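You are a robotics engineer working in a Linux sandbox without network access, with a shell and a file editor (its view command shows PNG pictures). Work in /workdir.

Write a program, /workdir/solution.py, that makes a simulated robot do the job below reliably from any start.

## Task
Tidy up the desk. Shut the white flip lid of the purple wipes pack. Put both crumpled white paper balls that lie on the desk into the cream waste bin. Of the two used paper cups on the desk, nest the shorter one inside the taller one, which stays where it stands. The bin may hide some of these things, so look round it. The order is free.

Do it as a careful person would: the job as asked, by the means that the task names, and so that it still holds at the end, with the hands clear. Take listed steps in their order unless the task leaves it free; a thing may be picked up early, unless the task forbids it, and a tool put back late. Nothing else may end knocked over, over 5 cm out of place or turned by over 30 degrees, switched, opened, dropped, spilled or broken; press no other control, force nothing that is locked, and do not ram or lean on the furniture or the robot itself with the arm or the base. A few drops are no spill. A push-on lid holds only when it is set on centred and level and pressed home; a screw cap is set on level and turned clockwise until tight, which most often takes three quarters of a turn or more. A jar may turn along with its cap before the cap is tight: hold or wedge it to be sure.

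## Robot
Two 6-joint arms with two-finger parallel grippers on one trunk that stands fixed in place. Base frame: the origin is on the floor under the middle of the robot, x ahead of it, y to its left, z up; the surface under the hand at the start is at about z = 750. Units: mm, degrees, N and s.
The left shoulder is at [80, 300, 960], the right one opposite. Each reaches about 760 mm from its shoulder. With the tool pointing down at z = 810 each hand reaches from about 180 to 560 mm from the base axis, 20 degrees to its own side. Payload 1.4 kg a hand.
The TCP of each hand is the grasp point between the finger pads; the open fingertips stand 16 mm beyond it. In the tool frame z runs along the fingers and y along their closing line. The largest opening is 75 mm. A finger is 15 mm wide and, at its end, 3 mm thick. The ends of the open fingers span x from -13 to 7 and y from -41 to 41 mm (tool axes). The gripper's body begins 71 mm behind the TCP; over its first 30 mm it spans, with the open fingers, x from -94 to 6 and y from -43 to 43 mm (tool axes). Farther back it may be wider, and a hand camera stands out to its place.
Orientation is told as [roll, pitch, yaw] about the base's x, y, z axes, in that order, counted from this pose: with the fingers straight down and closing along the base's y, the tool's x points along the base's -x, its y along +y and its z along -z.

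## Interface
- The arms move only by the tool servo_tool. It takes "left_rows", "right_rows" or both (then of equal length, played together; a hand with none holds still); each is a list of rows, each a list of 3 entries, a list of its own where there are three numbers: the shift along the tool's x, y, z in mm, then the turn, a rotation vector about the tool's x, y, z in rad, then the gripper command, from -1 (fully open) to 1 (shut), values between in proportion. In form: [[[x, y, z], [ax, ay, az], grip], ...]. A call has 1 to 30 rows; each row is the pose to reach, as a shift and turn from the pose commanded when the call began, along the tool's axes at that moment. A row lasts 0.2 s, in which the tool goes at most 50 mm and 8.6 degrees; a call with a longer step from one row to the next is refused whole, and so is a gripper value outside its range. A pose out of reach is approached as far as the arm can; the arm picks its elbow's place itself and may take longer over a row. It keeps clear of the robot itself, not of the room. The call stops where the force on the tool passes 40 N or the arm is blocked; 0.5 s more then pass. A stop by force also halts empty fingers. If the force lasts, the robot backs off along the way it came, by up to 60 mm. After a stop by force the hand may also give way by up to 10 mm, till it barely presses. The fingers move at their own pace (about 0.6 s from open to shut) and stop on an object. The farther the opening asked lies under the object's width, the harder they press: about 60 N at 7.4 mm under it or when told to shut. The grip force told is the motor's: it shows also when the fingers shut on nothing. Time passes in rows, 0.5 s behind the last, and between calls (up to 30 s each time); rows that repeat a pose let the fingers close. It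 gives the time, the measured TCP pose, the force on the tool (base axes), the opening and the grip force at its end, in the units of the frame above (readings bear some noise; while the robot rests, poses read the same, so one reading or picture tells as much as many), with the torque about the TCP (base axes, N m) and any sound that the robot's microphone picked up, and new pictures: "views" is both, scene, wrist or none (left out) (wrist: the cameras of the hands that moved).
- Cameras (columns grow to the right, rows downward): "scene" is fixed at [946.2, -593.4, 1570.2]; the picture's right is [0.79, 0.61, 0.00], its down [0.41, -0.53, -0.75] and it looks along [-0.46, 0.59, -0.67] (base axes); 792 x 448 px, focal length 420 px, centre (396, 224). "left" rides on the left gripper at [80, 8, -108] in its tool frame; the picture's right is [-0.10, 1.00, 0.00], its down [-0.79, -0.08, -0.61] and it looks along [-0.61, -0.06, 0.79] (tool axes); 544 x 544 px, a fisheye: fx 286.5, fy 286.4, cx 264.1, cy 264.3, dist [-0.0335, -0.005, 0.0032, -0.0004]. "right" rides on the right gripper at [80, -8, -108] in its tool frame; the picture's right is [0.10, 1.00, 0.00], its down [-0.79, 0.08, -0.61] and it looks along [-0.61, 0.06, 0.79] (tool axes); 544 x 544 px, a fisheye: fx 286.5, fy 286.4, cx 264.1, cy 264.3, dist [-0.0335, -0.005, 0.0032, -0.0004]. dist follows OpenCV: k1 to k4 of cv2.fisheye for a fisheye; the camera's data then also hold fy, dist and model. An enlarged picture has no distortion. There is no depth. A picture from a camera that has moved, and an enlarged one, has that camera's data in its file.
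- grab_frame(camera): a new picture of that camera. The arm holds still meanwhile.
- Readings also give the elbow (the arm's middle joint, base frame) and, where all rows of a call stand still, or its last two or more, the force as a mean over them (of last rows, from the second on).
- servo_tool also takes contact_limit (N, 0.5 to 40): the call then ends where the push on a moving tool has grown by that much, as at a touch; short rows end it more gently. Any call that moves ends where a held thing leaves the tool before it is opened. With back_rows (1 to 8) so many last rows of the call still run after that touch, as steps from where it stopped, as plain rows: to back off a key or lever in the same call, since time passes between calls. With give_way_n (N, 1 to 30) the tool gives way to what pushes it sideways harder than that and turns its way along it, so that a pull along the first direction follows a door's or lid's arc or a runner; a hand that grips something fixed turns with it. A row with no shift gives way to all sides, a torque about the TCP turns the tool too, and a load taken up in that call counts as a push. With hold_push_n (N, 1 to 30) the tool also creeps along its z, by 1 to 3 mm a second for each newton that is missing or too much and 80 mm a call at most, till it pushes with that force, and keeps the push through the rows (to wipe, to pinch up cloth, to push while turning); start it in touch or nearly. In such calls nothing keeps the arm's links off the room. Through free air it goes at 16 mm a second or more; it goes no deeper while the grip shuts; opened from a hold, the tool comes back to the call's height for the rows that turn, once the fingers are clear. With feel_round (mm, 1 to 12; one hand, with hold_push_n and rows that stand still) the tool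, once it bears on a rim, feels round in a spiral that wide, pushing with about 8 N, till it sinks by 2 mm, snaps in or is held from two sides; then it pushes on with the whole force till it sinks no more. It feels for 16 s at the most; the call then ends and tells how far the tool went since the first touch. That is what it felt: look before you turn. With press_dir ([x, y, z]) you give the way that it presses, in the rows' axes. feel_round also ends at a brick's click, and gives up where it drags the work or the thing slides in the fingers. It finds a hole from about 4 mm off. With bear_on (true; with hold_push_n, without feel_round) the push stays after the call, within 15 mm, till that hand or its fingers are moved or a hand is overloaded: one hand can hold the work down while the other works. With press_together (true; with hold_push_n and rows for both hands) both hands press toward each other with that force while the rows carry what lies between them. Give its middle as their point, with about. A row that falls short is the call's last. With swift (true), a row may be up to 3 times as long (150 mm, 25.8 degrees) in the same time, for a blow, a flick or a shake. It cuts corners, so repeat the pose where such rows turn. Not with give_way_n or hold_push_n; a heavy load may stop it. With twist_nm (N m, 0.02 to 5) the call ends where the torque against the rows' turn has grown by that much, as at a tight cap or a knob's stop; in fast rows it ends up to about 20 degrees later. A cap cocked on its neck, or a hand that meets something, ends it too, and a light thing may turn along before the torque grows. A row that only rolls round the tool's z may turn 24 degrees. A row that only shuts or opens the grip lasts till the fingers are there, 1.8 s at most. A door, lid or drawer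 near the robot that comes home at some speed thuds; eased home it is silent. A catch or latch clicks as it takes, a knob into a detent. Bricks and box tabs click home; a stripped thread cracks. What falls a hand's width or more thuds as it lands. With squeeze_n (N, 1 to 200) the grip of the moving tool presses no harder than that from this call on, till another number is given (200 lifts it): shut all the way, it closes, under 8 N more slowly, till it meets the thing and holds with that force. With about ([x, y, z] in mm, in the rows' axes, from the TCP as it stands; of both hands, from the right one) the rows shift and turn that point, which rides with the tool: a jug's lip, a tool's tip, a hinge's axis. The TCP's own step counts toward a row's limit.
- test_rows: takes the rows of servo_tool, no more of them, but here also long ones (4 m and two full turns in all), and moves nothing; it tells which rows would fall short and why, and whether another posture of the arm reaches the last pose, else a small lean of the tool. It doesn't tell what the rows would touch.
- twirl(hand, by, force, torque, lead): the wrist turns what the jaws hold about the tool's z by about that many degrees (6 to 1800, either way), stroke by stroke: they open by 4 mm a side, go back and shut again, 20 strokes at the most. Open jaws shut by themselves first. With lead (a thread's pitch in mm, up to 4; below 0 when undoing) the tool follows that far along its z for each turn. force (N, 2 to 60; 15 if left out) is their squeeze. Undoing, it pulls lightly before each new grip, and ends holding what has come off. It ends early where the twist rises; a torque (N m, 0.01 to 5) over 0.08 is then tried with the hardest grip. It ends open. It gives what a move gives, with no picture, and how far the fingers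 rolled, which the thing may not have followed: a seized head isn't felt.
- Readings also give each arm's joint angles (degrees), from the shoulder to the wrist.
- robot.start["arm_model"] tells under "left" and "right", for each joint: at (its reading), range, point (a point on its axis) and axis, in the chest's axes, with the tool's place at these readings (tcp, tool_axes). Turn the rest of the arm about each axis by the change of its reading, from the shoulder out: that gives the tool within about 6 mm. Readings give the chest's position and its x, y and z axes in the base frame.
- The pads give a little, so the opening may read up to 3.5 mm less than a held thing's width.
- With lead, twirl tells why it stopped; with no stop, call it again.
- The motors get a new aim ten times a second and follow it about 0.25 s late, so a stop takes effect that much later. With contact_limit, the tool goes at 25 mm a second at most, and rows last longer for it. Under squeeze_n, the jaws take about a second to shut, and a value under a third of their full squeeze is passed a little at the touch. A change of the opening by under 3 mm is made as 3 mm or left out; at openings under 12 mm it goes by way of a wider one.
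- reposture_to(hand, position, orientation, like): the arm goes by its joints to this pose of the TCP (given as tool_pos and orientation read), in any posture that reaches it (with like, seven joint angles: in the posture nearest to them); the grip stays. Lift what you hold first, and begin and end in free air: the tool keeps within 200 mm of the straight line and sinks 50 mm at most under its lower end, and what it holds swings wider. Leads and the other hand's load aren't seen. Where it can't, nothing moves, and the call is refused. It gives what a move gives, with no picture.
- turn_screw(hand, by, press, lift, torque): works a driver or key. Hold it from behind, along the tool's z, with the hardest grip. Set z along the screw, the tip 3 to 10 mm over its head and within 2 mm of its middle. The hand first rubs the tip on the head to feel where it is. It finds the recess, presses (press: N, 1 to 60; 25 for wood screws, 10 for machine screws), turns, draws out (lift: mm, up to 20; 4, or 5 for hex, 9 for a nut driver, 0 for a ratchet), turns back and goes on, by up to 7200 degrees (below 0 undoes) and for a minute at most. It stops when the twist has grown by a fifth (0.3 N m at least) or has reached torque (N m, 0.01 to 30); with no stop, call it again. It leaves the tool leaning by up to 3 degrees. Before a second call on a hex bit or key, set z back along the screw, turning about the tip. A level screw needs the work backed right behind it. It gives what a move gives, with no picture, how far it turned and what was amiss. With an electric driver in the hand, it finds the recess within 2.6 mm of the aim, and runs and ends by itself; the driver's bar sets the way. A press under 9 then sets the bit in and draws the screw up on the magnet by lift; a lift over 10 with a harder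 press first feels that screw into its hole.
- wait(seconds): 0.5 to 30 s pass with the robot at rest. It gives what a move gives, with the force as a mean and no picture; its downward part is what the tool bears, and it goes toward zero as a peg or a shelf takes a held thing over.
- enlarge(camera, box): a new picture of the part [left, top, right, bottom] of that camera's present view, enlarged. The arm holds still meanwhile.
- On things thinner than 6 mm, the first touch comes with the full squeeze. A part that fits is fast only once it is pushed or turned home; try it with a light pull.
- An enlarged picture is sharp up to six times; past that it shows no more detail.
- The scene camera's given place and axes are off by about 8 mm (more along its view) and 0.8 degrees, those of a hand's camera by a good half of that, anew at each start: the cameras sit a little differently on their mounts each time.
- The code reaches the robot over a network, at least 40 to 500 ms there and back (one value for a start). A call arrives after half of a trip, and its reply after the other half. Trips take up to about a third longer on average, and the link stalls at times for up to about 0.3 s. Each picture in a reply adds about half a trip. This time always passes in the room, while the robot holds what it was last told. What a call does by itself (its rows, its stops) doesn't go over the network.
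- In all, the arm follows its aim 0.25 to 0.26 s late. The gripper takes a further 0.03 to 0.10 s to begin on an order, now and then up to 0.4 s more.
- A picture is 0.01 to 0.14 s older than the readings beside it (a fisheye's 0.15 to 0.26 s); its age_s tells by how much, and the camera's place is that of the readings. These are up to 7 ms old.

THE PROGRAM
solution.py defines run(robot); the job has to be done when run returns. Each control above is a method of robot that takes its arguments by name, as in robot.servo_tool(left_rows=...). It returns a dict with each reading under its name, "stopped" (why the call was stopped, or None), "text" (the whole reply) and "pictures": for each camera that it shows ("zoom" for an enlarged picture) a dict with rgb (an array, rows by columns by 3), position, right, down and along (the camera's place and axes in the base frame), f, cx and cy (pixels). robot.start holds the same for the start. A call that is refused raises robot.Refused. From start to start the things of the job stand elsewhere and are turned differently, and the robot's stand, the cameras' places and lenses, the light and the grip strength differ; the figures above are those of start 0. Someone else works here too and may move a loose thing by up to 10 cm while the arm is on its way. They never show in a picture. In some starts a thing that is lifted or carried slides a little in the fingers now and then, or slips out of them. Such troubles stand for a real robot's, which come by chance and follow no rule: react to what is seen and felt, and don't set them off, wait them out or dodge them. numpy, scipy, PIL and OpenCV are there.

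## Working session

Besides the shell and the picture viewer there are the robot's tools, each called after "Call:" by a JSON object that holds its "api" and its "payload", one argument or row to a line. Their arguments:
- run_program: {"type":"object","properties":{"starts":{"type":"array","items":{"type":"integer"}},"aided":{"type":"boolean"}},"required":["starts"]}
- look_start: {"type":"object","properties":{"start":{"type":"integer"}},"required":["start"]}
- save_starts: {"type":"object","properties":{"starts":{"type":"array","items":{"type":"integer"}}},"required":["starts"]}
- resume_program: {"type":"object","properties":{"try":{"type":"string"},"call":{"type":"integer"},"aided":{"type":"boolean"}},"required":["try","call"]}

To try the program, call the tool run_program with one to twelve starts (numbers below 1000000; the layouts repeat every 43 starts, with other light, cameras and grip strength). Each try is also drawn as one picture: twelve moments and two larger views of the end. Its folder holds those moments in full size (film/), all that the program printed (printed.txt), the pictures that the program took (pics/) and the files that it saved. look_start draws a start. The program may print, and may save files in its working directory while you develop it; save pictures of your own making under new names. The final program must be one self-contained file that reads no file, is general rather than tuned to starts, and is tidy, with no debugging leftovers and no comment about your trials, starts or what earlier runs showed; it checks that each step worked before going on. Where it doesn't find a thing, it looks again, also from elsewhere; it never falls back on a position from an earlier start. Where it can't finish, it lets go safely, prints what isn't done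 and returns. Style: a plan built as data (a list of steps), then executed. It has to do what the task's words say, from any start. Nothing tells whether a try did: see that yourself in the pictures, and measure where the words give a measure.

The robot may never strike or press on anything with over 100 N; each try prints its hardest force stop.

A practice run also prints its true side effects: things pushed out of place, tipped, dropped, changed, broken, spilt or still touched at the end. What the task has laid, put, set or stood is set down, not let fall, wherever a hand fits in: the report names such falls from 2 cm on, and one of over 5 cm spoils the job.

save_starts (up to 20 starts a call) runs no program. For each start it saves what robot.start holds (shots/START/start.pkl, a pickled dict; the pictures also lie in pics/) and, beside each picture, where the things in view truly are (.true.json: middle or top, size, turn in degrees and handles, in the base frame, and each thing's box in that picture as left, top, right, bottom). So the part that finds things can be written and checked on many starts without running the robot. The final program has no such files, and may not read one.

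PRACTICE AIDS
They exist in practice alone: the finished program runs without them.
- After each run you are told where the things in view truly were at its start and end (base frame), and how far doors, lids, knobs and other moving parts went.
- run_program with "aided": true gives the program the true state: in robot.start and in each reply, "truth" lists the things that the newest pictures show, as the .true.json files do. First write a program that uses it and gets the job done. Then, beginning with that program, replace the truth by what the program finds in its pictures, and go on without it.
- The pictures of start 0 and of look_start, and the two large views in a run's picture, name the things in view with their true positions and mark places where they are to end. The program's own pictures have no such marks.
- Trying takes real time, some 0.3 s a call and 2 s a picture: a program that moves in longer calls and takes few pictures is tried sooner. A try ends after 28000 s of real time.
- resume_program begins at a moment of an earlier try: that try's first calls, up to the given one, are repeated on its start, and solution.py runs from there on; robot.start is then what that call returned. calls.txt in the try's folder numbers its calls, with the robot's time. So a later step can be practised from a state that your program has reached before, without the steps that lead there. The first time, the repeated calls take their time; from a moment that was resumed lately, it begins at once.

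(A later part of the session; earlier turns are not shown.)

View /workdir/dev/a.png

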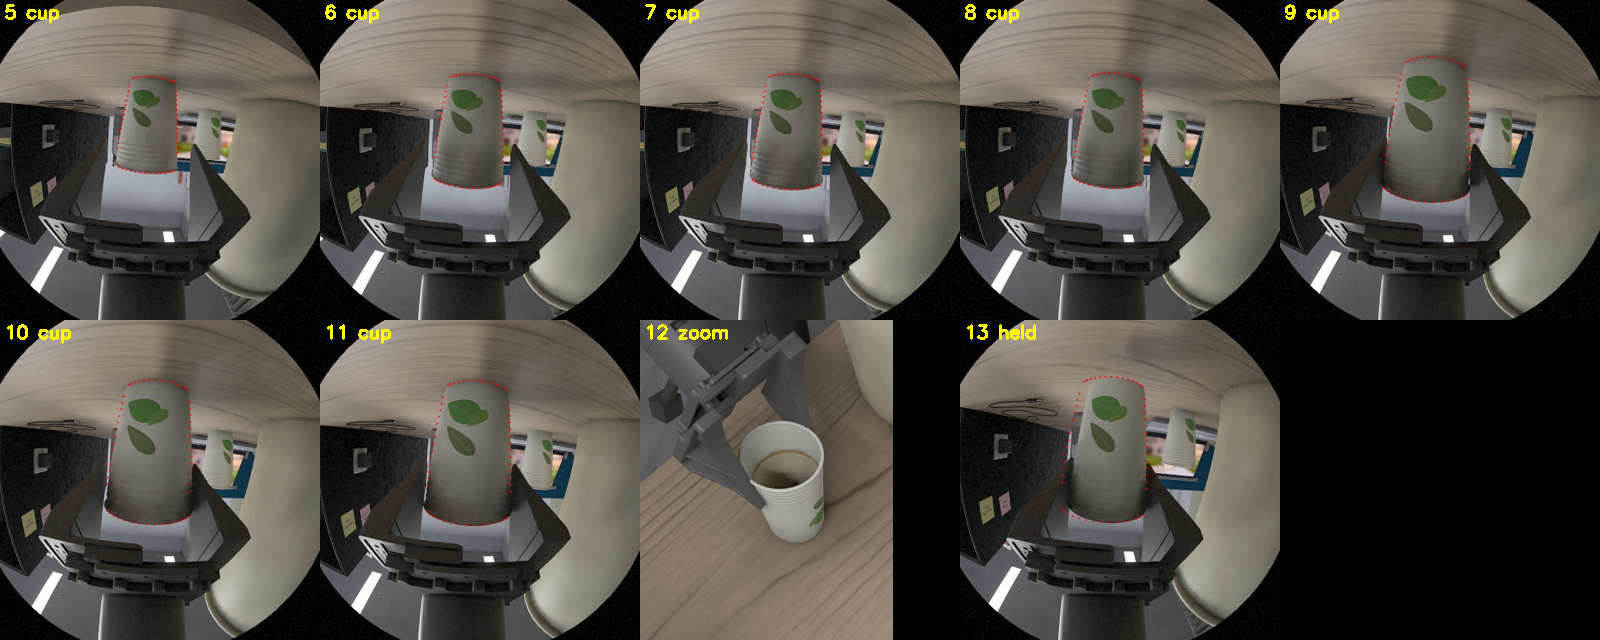

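```bash
cd /workdir; ls; ls src dev; wc -l src/*.py; cat dev/build.sh; cat src/10_head.py src/12_debug.py src/15_things.py
```

```text
__pycache__
dev
pics
runs
shots
solution.py
src
start0
dev:
a.png
ba.py
base.py
build.sh
cam.py
chroma.py
data.py
feas.py
feas2.py
fing.py
fitmodel.py
kin.py
m0.png
m10.png
mont.py
ov.py
reg.py
reg0.py
sol.py
t1.py
t2.py
t3.py
t4.py
t5.py
t_dims.py
t_find.py
t_plan.py
table.py
tail_nest.py
tail_survey.py
truth.py
views.py

src:
10_head.py
12_debug.py
15_things.py
20_view.py
30_find.py
40_arm.py
50_plan.py
60_job.py
70_cups.py
  102 src/10_head.py
    9 src/12_debug.py
   85 src/15_things.py
  268 src/20_view.py
  231 src/30_find.py
  231 src/40_arm.py
   83 src/50_plan.py
  112 src/60_job.py
  148 src/70_cups.py
 1269 total
#!/bin/bash
# build.sh [tail files]: solution.py = src/* + tails ; dev/sol.py = src/* only
cd /workdir; cat src/*.py > dev/sol.py; cat src/*.py "$@" > solution.py; python3 -m py_compile solution.py
"""Tidy the desk: shut the wipes lid, bin both paper balls, nest the paper cups.

All places are kept in the desk frame, which is the base frame as the scene camera sees it.
Each arm learns where its hand truly is in that frame by matching the grain of the desk between
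its own camera and the scene camera.  Units: mm, degrees, N.
"""
from collections import namedtuple
from copy import copy
from dataclasses import dataclass, field
from functools import cached_property

import cv2
import numpy as np
from scipy.ndimage import map_coordinates
from scipy.optimize import least_squares
from scipy.sparse.csgraph import dijkstra
from scipy.spatial.transform import Rotation

DESK = 750.0
UP = np.array([0.0, 0.0, 1.0])
WORK_AREA = np.array([[290.0, -590.0], [910.0, 450.0]])

# Cups and bin are open cones: radii of the foot, of the wall's top and of the rim's crest.
Cone = namedtuple("Cone", "foot wall rim bead height")
SHORT_CUP = Cone(foot=26.5, wall=37.2, rim=37.2, bead=1.6, height=98.0)
TALL_CUP = SHORT_CUP._replace(height=115.0)
BIN = Cone(foot=96.0, wall=124.0, rim=125.5, bead=5.0, height=255.0)
BALL_HEIGHT = 0.66  # of a ball's middle over the desk, in radii


class Failed(Exception):
    """A step did not work out; it may be tried again."""


# ---------------------------------------------------------------- geometry

def rot(axis, angle):
    """Rotation matrices about a coordinate axis (0, 1, 2), for one angle or an array of them."""
    angle = np.radians(np.asarray(angle, float))
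    i, j = (axis + 1) % 3, (axis + 2) % 3
    matrix = np.zeros(angle.shape + (3, 3))
    matrix[..., axis, axis] = 1
    matrix[..., i, i] = matrix[..., j, j] = np.cos(angle)
    matrix[..., j, i] = np.sin(angle)
    matrix[..., i, j] = -np.sin(angle)
    return matrix


def turn(vector):
    return Rotation.from_rotvec(vector, degrees=True).as_matrix()


def turn_of(matrix):
    return Rotation.from_matrix(matrix).as_rotvec(degrees=True)


def attitude(yaw, tilt, roll=0.0):
    """Tool axes for fingers that head along yaw, are tilted up from straight down, and rolled."""
    return rot(2, yaw) @ rot(1, 180.0 - np.asarray(tilt, float)) @ rot(2, roll)


def heading(yaw):
    return rot(2, yaw)[..., 0]


def bearing(vector):
    return np.degrees(np.arctan2(vector[..., 1], vector[..., 0]))


def apply(matrix, vector):
    return (matrix @ np.asarray(vector, float)[..., None])[..., 0]


def norm(vector):
    return np.linalg.norm(vector, axis=-1)


def unit(vector):
    return vector / (norm(vector)[..., None] + 1e-12)


def grid(*axes):
    """All combinations of the given values, one a row."""
    return np.stack(np.meshgrid(*axes, indexing="ij"), -1).reshape(-1, len(axes)).astype(float)


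def span(reach, step):
    return np.arange(-(reach // step), reach // step + 1) * step


def at_height(place, height):
    return np.array([place[0], place[1], DESK + height])


def blur(image, sigma):
    return cv2.GaussianBlur(image, (0, 0), sigma)


def disc(radius):
    size = 2 * max(int(round(radius)), 1) + 1
    return cv2.getStructuringElement(cv2.MORPH_ELLIPSE, (size, size))

import os, pickle, time  #D
np.set_printoptions(precision=1, suppress=True, linewidth=220)  #D
DEBUG = {"out": None, "views": []}  #D
def note(*words):  #D
    if DEBUG["out"]: print(*[round(float(w), 2) if isinstance(w, (float, np.floating)) else w for w in words], file=DEBUG["out"], flush=True)  #D
def keep(tag, v, *things):  #D
    if DEBUG["out"] and v is not None:  #D
        lens = dict(v.lens, rgb=np.clip(v.lens["rgb"], 0, 255).astype(np.uint8)); n = len(DEBUG["views"]); DEBUG["views"].append(tag); note("[view %d %s]" % (n, tag))  #D
        pickle.dump(dict(tag=tag, lens=lens, position=v.position, axes=v.axes, usable=np.packbits(v.usable), wood=v.wood, things=[(type(t).__name__, {k: tuple(x) if k == "cone" else x for k, x in vars(t).items()}) for t in things if t]), open("view%02d.pkl" % n, "wb"))  #D
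# ---------------------------------------------------------------- the things on the desk
# Each has a middle, outline points that enclose it, and a gap from any point to its surface.

@dataclass(eq=False)
class Vessel:
    cone: Cone
    foot: np.ndarray
    lean: np.ndarray = field(default_factory=lambda: np.eye(3))

    @property
    def middle(self):
        return self.foot + self.lean[:, 2] * self.cone.height / 2

    def outline(self, grow=0.0):
        ring, cone = heading(np.arange(0, 360, 12)), self.cone
        local = np.r_[ring * (cone.foot + grow) - UP * grow, ring * (cone.rim + cone.bead + grow) + UP * (cone.height + grow)]
        return self.foot + local @ self.lean.T

    def gap(self, points):
        local = (points - self.foot) @ self.lean
        offset = np.stack([norm(local[..., :2]) - self.cone.foot, local[..., 2]], -1)
        wall = np.array([self.cone.rim - self.cone.foot, self.cone.height])
        return norm(offset - np.clip(offset @ wall / (wall @ wall), 0, 1)[..., None] * wall) - self.cone.bead


@dataclass(eq=False)
class Ball:
    middle: np.ndarray
    radius: float

    def outline(self, grow=0.0):
        return self.middle + (self.radius + grow) * unit(grid(*[[-1, -0.4, 0.4, 1]] * 3))

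    def gap(self, points):
        return norm(points - self.middle) - self.radius


@dataclass(eq=False)
class Pack:
    """The wipes pack.  Its own x runs along it and its y toward the side of the lid's hinge."""
    foot: np.ndarray
    yaw: float
    lid_open: bool = True

    HALF = np.array([100.0, 50.0, 34.0])
    HINGE, LID_LENGTH, LID_WIDTH, LID_SWING = np.array([0.0, 29.0, 65.0]), 56.0, 78.0, 100.0

    def place(self, local):
        return self.foot + np.asarray(local, float) @ rot(2, self.yaw).T

    @property
    def middle(self):
        return self.foot + UP * self.HALF[2]

    def skin(self):
        """Points on the rounded body."""
        ring = heading(np.arange(0, 360, 5.0)) * [1, 1.7, 0]
        ring /= (ring ** 6).sum(1, keepdims=True) ** (1 / 6)
        levels = [(90, 44, 3), (99, 50, 28), (92, 48, 45), (82, 42, 59), (50, 22, 61)]
        return self.place(np.concatenate([ring * [length, width, 0] + UP * height for length, width, height in levels]))

    def lid(self, along, out):
        """Points on the open lid, by their shares of its half width and of its length."""
        return self.place(self.HINGE + grid(along, out, [0]) * [self.LID_WIDTH / 2, -self.LID_LENGTH, 0] @ rot(0, -self.LID_SWING).T)

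    def outline(self, grow=0.0):
        points = np.r_[self.skin(), self.lid([-1.1, 1.1], [1.15])] if self.lid_open else self.skin()
        return points + grow * unit(points - self.middle)

    def gap(self, points):
        local = (points - self.foot) @ rot(2, self.yaw)
        boxes = [(UP * self.HALF[2], self.HALF), ([0, 35, 96], [42, 10, 34])][:1 + self.lid_open]
        beyond = np.array([np.abs(local - middle) - half for middle, half in boxes])
        return (norm(np.maximum(beyond, 0)) + np.minimum(beyond.max(-1), 0)).min(0)


@dataclass(eq=False)
class Level:
    """Everything up to a height over the desk: it stands in for the things that are not yet found."""
    height: float

    def gap(self, points):
        return points[..., 2] - DESK - self.height
```

```bash
cd /workdir; cat src/20_view.py src/30_find.py
```

```text
# ---------------------------------------------------------------- pictures

class View:
    """A picture, the pose of its camera in the desk frame, and which of its pixels are of use."""

    def __init__(self, picture, position=None, axes=None):
        self.lens = picture
        self.rgb = picture["rgb"].astype(np.float32)
        self.fisheye = picture.get("model") == "fisheye"
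        self.centre = np.array([picture["cx"], picture["cy"]], float)
        self.focal = float(picture["f"])
        if position is None:
            position = picture["position"]
            axes = Rotation.from_matrix(np.c_[picture["right"], picture["down"], picture["along"]]).as_matrix()
        self.position, self.axes = np.array(position, float), axes
        self.usable = np.zeros(self.rgb.shape[:2], np.uint8)
        self.usable[2:-2, 2:-2] = 1
        if self.fisheye:
            rows, columns = np.indices(self.usable.shape)
            self.usable[np.hypot(columns - self.centre[0], rows - self.centre[1]) > 1.07 * self.focal] = 0
        self.wood = np.zeros(3, np.float32)

    def _distortion(self, angle):
        return 1 + sum(k * angle ** (2 * n + 2) for n, k in enumerate(self.lens["dist"]))

    def pixels(self, local):
        """Pixels of points that are given in the camera's axes."""
        if not self.fisheye:
            return self.centre + self.focal * local[..., :2] / np.maximum(local[..., 2:], 1e-3)
        off_axis = norm(local[..., :2]) + 1e-9
        angle = np.minimum(np.arctan2(off_axis, local[..., 2]), 1.5)
        return self.centre + self.focal * local[..., :2] * (angle * self._distortion(angle) / off_axis)[..., None]

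    def project(self, points):
        return self.pixels((points - self.position) @ self.axes)

    def rays(self, pixels):
        flat = (np.asarray(pixels, float) - self.centre) / self.focal
        radius = norm(flat)[..., None] + 1e-9
        angle = np.arctan(radius)
        if self.fisheye:
            for _ in range(6):
                angle = radius / self._distortion(angle)
        return np.concatenate([flat / radius * np.sin(angle), np.cos(angle)], -1) @ self.axes.T

    def on_plane(self, pixels, height):
        rays = self.rays(pixels)
        return self.position + rays * (DESK + height - self.position[2]) / np.minimum(rays[..., 2:], -1e-3)

    def scale(self, point):
        """Pixels a millimetre at that point."""
        offset = point - self.position
        return self.focal / (norm(offset) if self.fisheye else np.maximum(offset @ self.axes[:, 2], 1.0))

    def shows(self, pixels):
        return sample(self.usable, pixels, order=0) > 0

    def from_above(self, image, corner, shape, height, step):
        """An image of this view laid on a level plane: rows run along x, columns along y."""
        points = grid(corner[0] + step * np.arange(shape[0]), corner[1] + step * np.arange(shape[1]), [DESK + height])
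        pixels = self.project(points).reshape(*shape, 2).clip(-9, 9999).astype(np.float32)
        return cv2.remap(image.astype(np.float32), pixels[..., 0], pixels[..., 1], cv2.INTER_LINEAR)

    def outline_mask(self, points):
        """The pixels within the convex outline of those points."""
        mask = np.zeros_like(self.usable)
        hull = cv2.convexHull(self.project(points).clip(-3000, 3000).round().astype(np.int32))
        return cv2.fillConvexPoly(mask, hull, 1)

    def without(self, things, grow=3.0):
        """The same view, in which the pixels of those things are of no use."""
        view = copy(self)
        view.usable = self.usable.copy()
        for thing in things:
            view.usable[self.outline_mask(thing.outline(grow)) > 0] = 0
        return view

    @cached_property
    def _colour(self):
        red, green, blue = np.moveaxis(np.log(blur(self.rgb, 1.1) + 2), -1, 0)
        return np.dstack([red - blue, green - (red + blue) / 2, (red + green + blue) / 3])

    @cached_property
    def light(self):
        return np.log(blur(self.rgb.mean(2), 0.6) + 4)

    @cached_property
    def colour(self):
        """Warmth, greenness and brightness, as logarithms and counted from the desk's own."""
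        return self._colour - self.wood

    def wood_colour(self):
        """The colour of the desk as this camera shows it: on the work area, the warm one that is least green."""
        rows, columns = np.nonzero(self.usable[::3, ::3])
        places = self.on_plane(3 * np.c_[columns, rows], 0)[:, :2]
        on_desk = ((places > WORK_AREA[0]) & (places < WORK_AREA[1])).all(1)
        colours = self._colour[3 * rows[on_desk], 3 * columns[on_desk]]
        colours = colours[colours[:, 2] > np.median(colours[:, 2]) - 0.5]
        colours = colours[colours[:, 0] > np.percentile(colours[:, 0], 80) - 0.1]
        colours = colours[colours[:, 1] < np.percentile(colours[:, 1], 15) + 0.03]
        return np.median(colours, 0)

    @cached_property
    def bare(self):
        """The pixels that show the bare desk."""
        warmth, green, bright = np.moveaxis(blur(self.colour, 1.0), -1, 0)
        return (warmth > -0.14) & (np.abs(green) < 0.036) & (bright > -1.0)

    @cached_property
    def white(self):
        warmth, green, bright = np.moveaxis(self.colour, -1, 0)
        return (warmth < -0.14) & (warmth > -0.62) & (green < 0.03) & (bright > -0.7)

    @cached_property
    def creased(self):
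        """How much the light changes in the direction in which it changes least."""
        down, right = np.gradient(blur(self.light, 0.7))
        a, b, c = (blur(product, 3.0) for product in (down * down, down * right, right * right))
        return np.sqrt(np.maximum((a + c) / 2 - np.hypot((a - c) / 2, b), 0))

    @cached_property
    def purple(self):
        return self.white & (self.colour[..., 1] < -0.065) & (self.colour[..., 0] < -0.27)


def sample(image, pixels, order=1):
    return map_coordinates(image, [pixels[..., 1], pixels[..., 0]], order=order, mode="nearest")


class SceneCamera:
    """The fixed camera.  Its views are put together from enlarged pictures."""

    def __init__(self, robot):
        self.robot = robot
        self.whole = View(robot.start["pictures"]["scene"])
        self.wood = self.whole.wood_colour()

    def view(self, points, detail):
        """A view of the space within those points, with about detail pixels a millimetre; None if out of sight."""
        whole = self.whole
        zoom = float(np.clip(detail / whole.scale(points.mean(0)), 1.5, 6))
        wanted = whole.outline_mask(points)
        left, top, width, height = cv2.boundingRect(wanted)
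        if min(width, height) < 8:
            return None
        full = np.array(wanted.shape[::-1])
        low, extent, tile = np.array([left, top]), np.array([width, height]), (full / zoom).astype(int)
        size, centre = (extent * zoom).astype(int), (whole.centre - low) * zoom
        rgb, covered = np.zeros((size[1], size[0], 3), np.float32), np.zeros(size[::-1], np.uint8)
        counts = np.ceil(extent / (tile - 4)).astype(int)
        starts = [low[k] + (extent[k] - counts[k] * (tile[k] - 4) - 4) // 2 + (tile[k] - 4) * np.arange(counts[k]) for k in (0, 1)]
        for x, y in grid(*starts).clip(0, full - tile).astype(int).tolist():
            box = [x, y, x + int(tile[0]), y + int(tile[1])]
            if wanted[y:box[3], x:box[2]].mean() > 0.02:
                picture = self.robot.enlarge(camera="scene", box=box)["pictures"]["zoom"]
                ratio = whole.focal * zoom / picture["f"]
                warp = np.c_[ratio * np.eye(2), centre - ratio * np.array([picture["cx"], picture["cy"]])]
                inside = cv2.warpAffine(np.full(picture["rgb"].shape[:2], 255, np.uint8), warp, size.tolist()) == 255
                small = cv2.resize(picture["rgb"], tile.tolist(), interpolation=cv2.INTER_AREA)
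                exposure = np.median((small.mean(2) + 1) / (whole.rgb[y:box[3], x:box[2]].mean(2) + 1))
                rgb[inside] = cv2.warpAffine(picture["rgb"], warp, size.tolist())[inside] / exposure
                covered[inside] = 1
        view = View({"rgb": rgb, "f": whole.focal * zoom, "cx": centre[0], "cy": centre[1]}, whole.position, whole.axes)
        view.usable &= cv2.erode(covered, disc(3))
        view.wood = self.wood
        return view


class DeskMap:
    """The grain of the desk from above, a millimetre a cell, gathered from the scene camera."""

    CORNER, SHAPE = np.array([100, -850]), (1050, 1550)
    WINDOW, PATCH, SEARCH, WARP = 440, 40, 48, 24

    def __init__(self):
        self.grain = np.zeros(self.SHAPE, np.float32)
        self.detail = np.zeros(self.SHAPE, np.float32)

    @staticmethod
    def grain_of(view, corner, shape):
        known = view.from_above(view.bare & view.usable, corner, shape, 0, 1) > 0.99
        if view.fisheye:
            points = grid(corner[0] + np.arange(shape[0]), corner[1] + np.arange(shape[1]), [DESK])
            smear = norm(points - view.position) ** 2 / (view.position[2] - DESK) / view.focal
            known &= smear.reshape(shape) < 2.5
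        known = cv2.morphologyEx(known.astype(np.uint8), cv2.MORPH_CLOSE, disc(1))
        known = cv2.erode(known, disc(3)).astype(np.float32)

        def smooth(image, sigma):
            return blur(image * known, sigma) / (blur(known, sigma) + 1e-4)

        light = view.from_above(view.light, corner, shape, 0, 1)
        grain = smooth(light, 1.0) - smooth(light, 5.0)
        return known * grain / (np.sqrt(smooth(grain * grain, 12.0)) + 0.004), known > 0

    def add(self, view):
        rows, columns = view.usable.shape
        corners = view.on_plane(grid([0, columns], [0, rows]), 0)[:, :2] - self.CORNER
        low = np.clip(corners.min(0), 0, np.subtract(self.SHAPE, 20)).astype(int)
        high = np.clip(corners.max(0), low + 20, self.SHAPE).astype(int)
        part = np.s_[low[0]:high[0], low[1]:high[1]]
        grain, known = self.grain_of(view, self.CORNER + low, tuple(high - low))
        better = known & (self.detail[part] < view.focal)
        self.grain[part][better] = grain[better]
        self.detail[part][better] = view.focal

    def register(self, view, doubt):
        """The shift and turn that put a hand camera right, with their covariance, or None.

        doubt is the covariance of the view's present pose."""
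        size, patch, search, warp = self.WINDOW, self.PATCH, self.SEARCH, self.WARP
        look = view.axes[:, 2] - 0.5 * view.axes[:, 1]
        middle = view.position[:2] + look[:2] / max(-look[2], 0.6) * (view.position[2] - DESK)
        low = np.clip(middle - size / 2 - self.CORNER, search, np.subtract(self.SHAPE, size + search)).astype(int)
        part = np.s_[low[0] - search:low[0] + size + search, low[1] - search:low[1] + size + search]
        mapped, corner = self.grain[part], self.CORNER + low
        grain, known = self.grain_of(view, corner, (size, size))
        cells = [(i, j) for i in range(0, size, patch) for j in range(0, size, patch)
                 if known[i:i + patch, j:j + patch].mean() > 0.25]
        if len(cells) < 5:
            return None

        def landing(change, points):
            rays, origin = (points - view.position) @ turn(change[3:]).T, view.position + change[:3]
            return origin[:2] + rays[:, :2] * (DESK - origin[2]) / rays[:, 2:]

        wide = patch + 2 * search
        matches = [np.pad(cv2.matchTemplate(mapped[i:i + wide, j:j + wide], grain[i:i + patch, j:j + patch],
                                            cv2.TM_CCORR), warp) for i, j in cells]
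        centres = np.c_[corner + np.array(cells) + patch / 2, np.full(len(cells), DESK)]
        guesses = []
        count = 200 if doubt[4, 4] < 1 else 1500
        for change in np.random.default_rng(0).multivariate_normal(np.zeros(6), 1.5 * doubt, count):
            moves = landing(change, centres) - centres[:, :2]
            usual = np.median(moves, 0)
            shifts = np.clip(moves - usual, -warp, warp).round().astype(int) + warp
            total = sum(m[i:i + 2 * search + 1, j:j + 2 * search + 1] for m, (i, j) in zip(matches, shifts))
            change[:2] += np.subtract(np.unravel_index(total.argmax(), total.shape), search) - usual
            guesses.append((total.max(), change))

        cell = np.argwhere(known[::2, ::3]) * [2, 3]
        points, values = np.c_[corner + cell, np.full(len(cell), DESK)], grain[cell[:, 0], cell[:, 1]]
        layers = np.dstack([mapped, *np.gradient(mapped), self.detail[part] > 0]).astype(np.float32)
        prior = np.linalg.inv(9 * doubt)

        def refine(change):
            for _ in range(25):
                landed = landing(change, points)
                where = (landed - corner + search).astype(np.float32)[None]
                found = cv2.remap(layers, where[..., 1], where[..., 0], cv2.INTER_LINEAR)[0]
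                shared = found[:, 3] > 0.99
                if shared.sum() < 800:
                    return 0.0, change, None
                slopes = np.stack([((landing(change + nudge, points) - landed) * found[:, 1:3]).sum(1) / 1e-3
                                   for nudge in 1e-3 * np.eye(6)], 1)[shared]
                seen, expected = values[shared], found[shared, 0]
                gain = seen @ expected / (expected @ expected)
                misfit = seen - gain * expected
                weight = gain / (8 * misfit.var())
                information = gain * weight * slopes.T @ slopes + prior
                change = change + 1.4 * np.linalg.solve(information, weight * slopes.T @ misfit - prior @ change)
            return np.corrcoef(seen, expected)[0, 1], change, np.linalg.inv(information)

        guesses.sort(key=lambda guess: -guess[0])
        likeness, change, covariance = max((refine(guess) for _, guess in guesses[:3]), key=lambda fit: fit[0])
        return (change, covariance) if likeness > 0.55 else None

# ---------------------------------------------------------------- finding things

def peaks(score, apart, count, least):
    """The cells of the highest peaks of a score map."""
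    score, found = score.astype(np.float32), []
    while len(found) < count and score.max() > least:
        i, j = np.unravel_index(score.argmax(), score.shape)
        found.append(np.array([i, j]))
        cv2.circle(score, (int(j), int(i)), int(apart), least - 1.0, -1)
    return found


def work_area_cells(step):
    return tuple(((WORK_AREA[1] - WORK_AREA[0]) / step).astype(int))


def cone_edges(cone, eye):
    """What an eye (in the cone's own axes) sees of it: points, tangents, and which lie on the rim's crest."""
    toward, away = bearing(eye), norm(eye[:2])
    taper = (cone.wall - cone.foot) / cone.height
    points, tangents = [np.zeros((0, 3))], [np.zeros((0, 3))]

    def arc(angles, radius, height):
        points.append(heading(angles) * radius + UP * height)
        tangents.append(heading(angles + 90))

    from_above = eye[2] - cone.height > 0.15 * away
    if from_above:
        arc(np.arange(0, 360, 9), cone.rim, cone.height - cone.bead / 2)
    elif eye[2] < cone.height + 0.04 * away:
        arc(toward + span(60, 8), cone.rim + cone.bead / 3, cone.height)
    grazing = (cone.foot + taper * eye[2]) / away
    if grazing < 0.8:
        half = np.degrees(np.arccos(grazing))
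        heights = np.linspace(0.08, 0.82, 14)[:, None] * cone.height
        for side in (-1, 1):
            outward = heading(toward + side * half)
            points.append(outward * (cone.foot + taper * heights) + UP * heights)
            tangents.append(np.tile(unit(UP + taper * outward), (len(heights), 1)))
        arc(toward + (0 if eye[2] > 0 else 180) + np.linspace(-0.75, 0.75, 14) * half, cone.foot, 0)
    points, tangents = np.concatenate(points), np.concatenate(tangents)
    return points, tangents, (np.arange(len(points)) < 40) & from_above


def edge_strength(view, pixels, normals, crest, width):
    """How clearly the picture shows a bright line (crest) or a step of light or warmth at these pixels."""
    across = normals * np.where(crest, width, 1.3)[..., None]
    here, inner, outer = (sample(view.light, pixels + k * across) for k in (0, -1, 1))
    warmth = sample(view.colour[..., 0], pixels + across) - sample(view.colour[..., 0], pixels - across)
    line = np.minimum(here - inner, here - outer) + 0.5 * (2 * here - inner - outer)
    return np.where(crest, line, np.hypot(inner - outer, 1.5 * warmth))


def fit_vessel(view, guess, doubt, search=True):
    """Fit a vessel to its edges in the view.  Gives the vessel and the share of its edges that were found.

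    doubt tells how far the guess may be off along x, y, z and in its lean about x, y."""
    cone, doubt = guess.cone, np.asarray(doubt, float)
    free, waist = doubt > 0, UP * cone.height / 2

    def placed(change):
        full = np.zeros(5)
        full[free] = change
        lean = turn([full[3], full[4], 0]) @ guess.lean
        return Vessel(cone, guess.middle + full[:3] - lean @ waist, lean)

    def edges(vessel):
        local, tangents, crest = cone_edges(cone, (view.position - vessel.foot) @ vessel.lean)
        points = vessel.foot + local @ vessel.lean.T
        along = unit(view.project(points + 0.1 * tangents @ vessel.lean.T) - view.project(points))
        return local, points, along[:, ::-1] * [1, -1], crest, np.maximum(1.9 * cone.bead * view.scale(points), 1.6)

    change = np.zeros(free.sum())
    if search:
        _, points, normals, crest, width = edges(guess)
        shifts = grid(*[span(reach, max(1.5 / view.scale(guess.middle), reach / 12)) for reach in doubt[:3]])
        pixels = view.project(points + shifts[:, None])
        strength = np.sqrt(edge_strength(view, pixels, normals, crest, width).clip(0, 0.5))
        change[:free[:3].sum()] = shifts[np.where(view.shows(pixels), strength, 0.3).sum(1).argmax()][free[:3]]

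    for reach in (9, 6, 4, 3, 3) if free[3:].any() else (4, 3, 3):
        local, points, normals, crest, width = edges(placed(change))
        offsets = span(reach, 0.2)
        pixels = view.project(points)[:, None] + offsets[:, None] * normals[:, None]
        strength = edge_strength(view, pixels, normals[:, None], crest[:, None], width[:, None])
        best, seen = strength.argmax(1), view.shows(pixels).all(1)
        keep = seen & (strength.max(1) > 0.08) & (best > 0) & (best < len(offsets) - 1)
        found = pixels[np.arange(len(best)), best]

        def misfit(trial):
            vessel = placed(trial)
            gaps = ((view.project(vessel.foot + local @ vessel.lean.T) - found) * normals).sum(1)
            return np.r_[gaps[keep], trial / doubt[free]]

        fit = least_squares(misfit, change, loss="cauchy", f_scale=0.7)
        change = fit.x
    slack = 0.8 + 0.3 * cone.bead * view.scale(guess.middle)
    return placed(change), (np.abs(fit.fun[:-len(change)]) < slack).sum() / max(seen.sum(), 32)


def fit_standing(view, guess, doubt):
    """Fit a vessel that stands on the desk, though the view may show everything a little too large or small."""
    rough, _ = fit_vessel(view, guess, [doubt, doubt, 0, 0, 0])
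    vessel, share = fit_vessel(view, rough, [0.012 * norm(view.position - rough.foot)] * 3 + [0, 0], search=False)
    return Vessel(guess.cone, view.on_plane(view.project(vessel.foot), 0)), share


def rim_candidates(view, cone, count):
    """Standing vessels whose rim, a bright ring, seems to show in the view."""
    step = cone.bead
    margin, inner = int(cone.rim / step) + 5, work_area_cells(step)
    plane = (WORK_AREA[0] - margin * step, np.add(inner, 2 * margin), cone.height, step)
    light = view.from_above(blur(view.light, 0.4 * step * view.scale(at_height(WORK_AREA.mean(0), 0))), *plane)
    known = view.from_above(view.usable, *plane) > 0.99
    score = np.zeros(inner, np.float32)
    for outward in heading(np.arange(0, 360, 7.5))[:, :2]:
        corners = [margin + np.round(outward * (cone.rim / step + k)).astype(int) for k in (-2.6, 0, 2.6)]
        parts = [np.s_[i:i + inner[0], j:j + inner[1]] for i, j in corners]
        inside, crest, outside = (light[part] for part in parts)
        score += np.minimum(crest - inside, crest - outside).clip(-0.04, 0.1) * (known[parts[0]] & known[parts[2]]) / 48
    return [Vessel(cone, at_height(WORK_AREA[0] + step * cell, 0)) for cell in peaks(score, cone.rim / step, count, 0.008)]


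def share_inside(view, thing, wanted):
    inside = (view.outline_mask(thing.outline()) & view.usable) > 0
    return wanted[inside].mean() if inside.any() else 0.0


def find_bin(view):
    """The cream bin, or None."""
    cream = (view.colour[..., 1] > 0.025) & (view.colour[..., 0] > -0.25)
    fits = [fit_standing(view, guess, 16) for guess in rim_candidates(view, BIN, 4)]
    fits = [fit for fit in fits if fit[1] > 0.35 and share_inside(view, fit[0], cream) > 0.6]
    return max(fits, key=lambda fit: fit[1])[0] if fits else None


def find_cups(view):
    """For each standing cup in the view, its fits as the short cup and as the tall one."""
    cups = []
    for guess in rim_candidates(view, SHORT_CUP._replace(height=106.0), 5):
        rim = view.project(guess.foot + UP * guess.cone.height)
        fits = [fit_standing(view, Vessel(cone, at_height(view.on_plane(rim, cone.height), 0)), 7)
                for cone in (SHORT_CUP, TALL_CUP)]
        if max(share for _, share in fits) > (0.75 if view.fisheye else 0.6) and view.scale(guess.middle) > 0.7:
            cups.append(fits)
    return cups


def find_balls(view):
    """Crumpled white balls: round patches of paper colour, full of creases that run every way."""
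    step, height = 2.0, 20.0
    creases = np.minimum(view.creased, 0.03) * view.white * view.usable
    score = blur(view.from_above(creases, WORK_AREA[0], work_area_cells(step), height, step), 6)
    balls = []
    for cell in peaks(score, 20, 14, 0.005):
        ball = fit_ball(view, at_height(WORK_AREA[0] + step * cell, height))
        if ball and all(norm(ball.middle - other.middle) > 30 for other in balls):
            balls.append(ball)
    return balls


def fit_ball(view, near, radii=range(20, 39)):
    """The ball whose outline best parts paper from desk round that place, or None if it is no paper ball."""
    ray, reach, half = unit(near - view.position), 72, 48
    sideways = unit(np.cross(UP, ray))
    axes = np.array([sideways, np.cross(ray, sideways)])
    pixels = view.project(near + grid(span(reach, 1), span(reach, 1)) @ axes).reshape(2 * reach + 1, -1, 2)
    seen, white, bare, creased = (sample(layer.astype(np.float32), pixels)
                                  for layer in (view.usable, view.white, view.bare, view.creased))
    paper = seen * (white * np.minimum(creased / 0.012, 1) - bare)
    radial = norm(grid(span(half, 1), span(half, 1))).reshape(2 * half + 1, -1)
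    fits = []
    for radius in radii:
        kernel = 1.0 * (radial < radius) * (radial > radius - 12) - (radial >= radius) * (radial < radius + 7)
        score = cv2.matchTemplate(paper, kernel.astype(np.float32), cv2.TM_CCORR) / radius
        fits.append((score.max(), radius, np.unravel_index(score.argmax(), score.shape)))
    _, radius, (i, j) = max(fits)
    part = np.s_[i:i + len(radial), j:j + len(radial)]
    inside = (radial < radius - 3) & (seen[part] > 0.99)
    around = (radial > radius + 3) & (radial < radius + 10) & (seen[part] > 0.99)
    if inside.sum() < 0.4 * (radial < radius - 3).sum() or around.sum() < 400:
        return None
    centre = near + (np.array([i, j]) + half - reach) @ axes
    middle = view.on_plane(view.project(centre), BALL_HEIGHT * radius)
    ball = Ball(middle, radius * norm(middle - view.position) / norm(centre - view.position))
    crumpled = np.percentile(creased[part][inside], 25) * min(view.scale(middle), 1.6) > 0.019
    note("ball?", middle, ball.radius, white[part][inside].mean(), np.percentile(creased[part][inside], 25) * 100, bare[part][around].mean(), view.scale(middle)) if len(radii) < 9 else 0  #D
    plausible = ball.radius > 23 and view.scale(middle) > 0.75 and white[part][inside].mean() > 0.85
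    return ball if crumpled and plausible and bare[part][around].mean() > 0.55 else None


def find_pack(views):
    """The purple pack with its lid, or None.  Its body must cover purple and white, and no bare desk."""
    step = 4.0
    purple = sum(view.from_above(view.purple & view.usable, WORK_AREA[0], work_area_cells(step), 35, step) for view in views)
    found = peaks(blur(purple, 9), 25, 1, 0.04)
    if not found:
        return None
    likeness = [blur((view.usable * (0.7 * view.purple + 0.5 * view.white - 0.2 - 1.5 * view.bare)).astype(np.float32), 1.0)
                for view in views]
    pack = Pack(at_height(WORK_AREA[0] + step * found[0], 0), 0.0)
    for reach, stride, turns in ((110, 11, span(84, 14)), (12, 3, span(12, 3)), (3, 1, span(2, 1))):
        shifts, fits = grid(span(reach, stride), span(reach, stride), [0]), []
        for yaw in pack.yaw + turns:
            points = Pack(pack.foot, yaw).skin() + shifts[:, None]
            score = sum(sample(like, view.project(points), order=0).mean(1) for view, like in zip(views, likeness))
            fits.append((score.max(), Pack(pack.foot + shifts[score.argmax()], yaw)))
        score, pack = max(fits, key=lambda fit: fit[0])
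    sides = [Pack(pack.foot, pack.yaw + half_turn) for half_turn in (0, 180)]
    evidence = [sum(lid_evidence(view, side) for view in views) for side in sides]
    pack = sides[np.argmax(evidence)]
    pack.lid_open = max(evidence) > 0.08
    note('pack', pack.foot, pack.yaw, score, evidence)  #D
    return pack if score > 0.15 else None


def lid_evidence(view, pack):
    """How much the view speaks for an open lid on that side: its outline should show, and be filled evenly."""
    out, along = np.linspace(0.25, 0.8, 9), np.r_[-0.7:-0.25:5j, 0.25:0.7:5j]
    points = np.r_[pack.lid([-1, 1], out), pack.lid(along, [1])]
    ahead = np.r_[pack.lid([-1, 1], out + 0.01), pack.lid(along + 0.01, [1])]
    normals = unit(view.project(ahead) - view.project(points))[:, ::-1] * [1, -1]
    shifts = grid(span(4, 0.5), span(4, 0.5))[:, None] * view.scale(points[0])
    pixels = view.project(points) + shifts
    across = edge_strength(view, pixels, normals, np.zeros(len(points), bool), 0)
    lengthwise = edge_strength(view, pixels, normals[:, ::-1] * [1, -1], np.zeros(len(points), bool), 0)
    outline = (((across - 1.5 * lengthwise) / 0.12).clip(0, 1) - 0.5) * view.shows(pixels)
    face = view.project(pack.lid(span(0.7, 0.1), np.arange(0.3, 0.9, 0.08)))
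    return outline.mean(1).max() - (view.shows(face) & ~sample(view.white, face, order=0)).mean()
```

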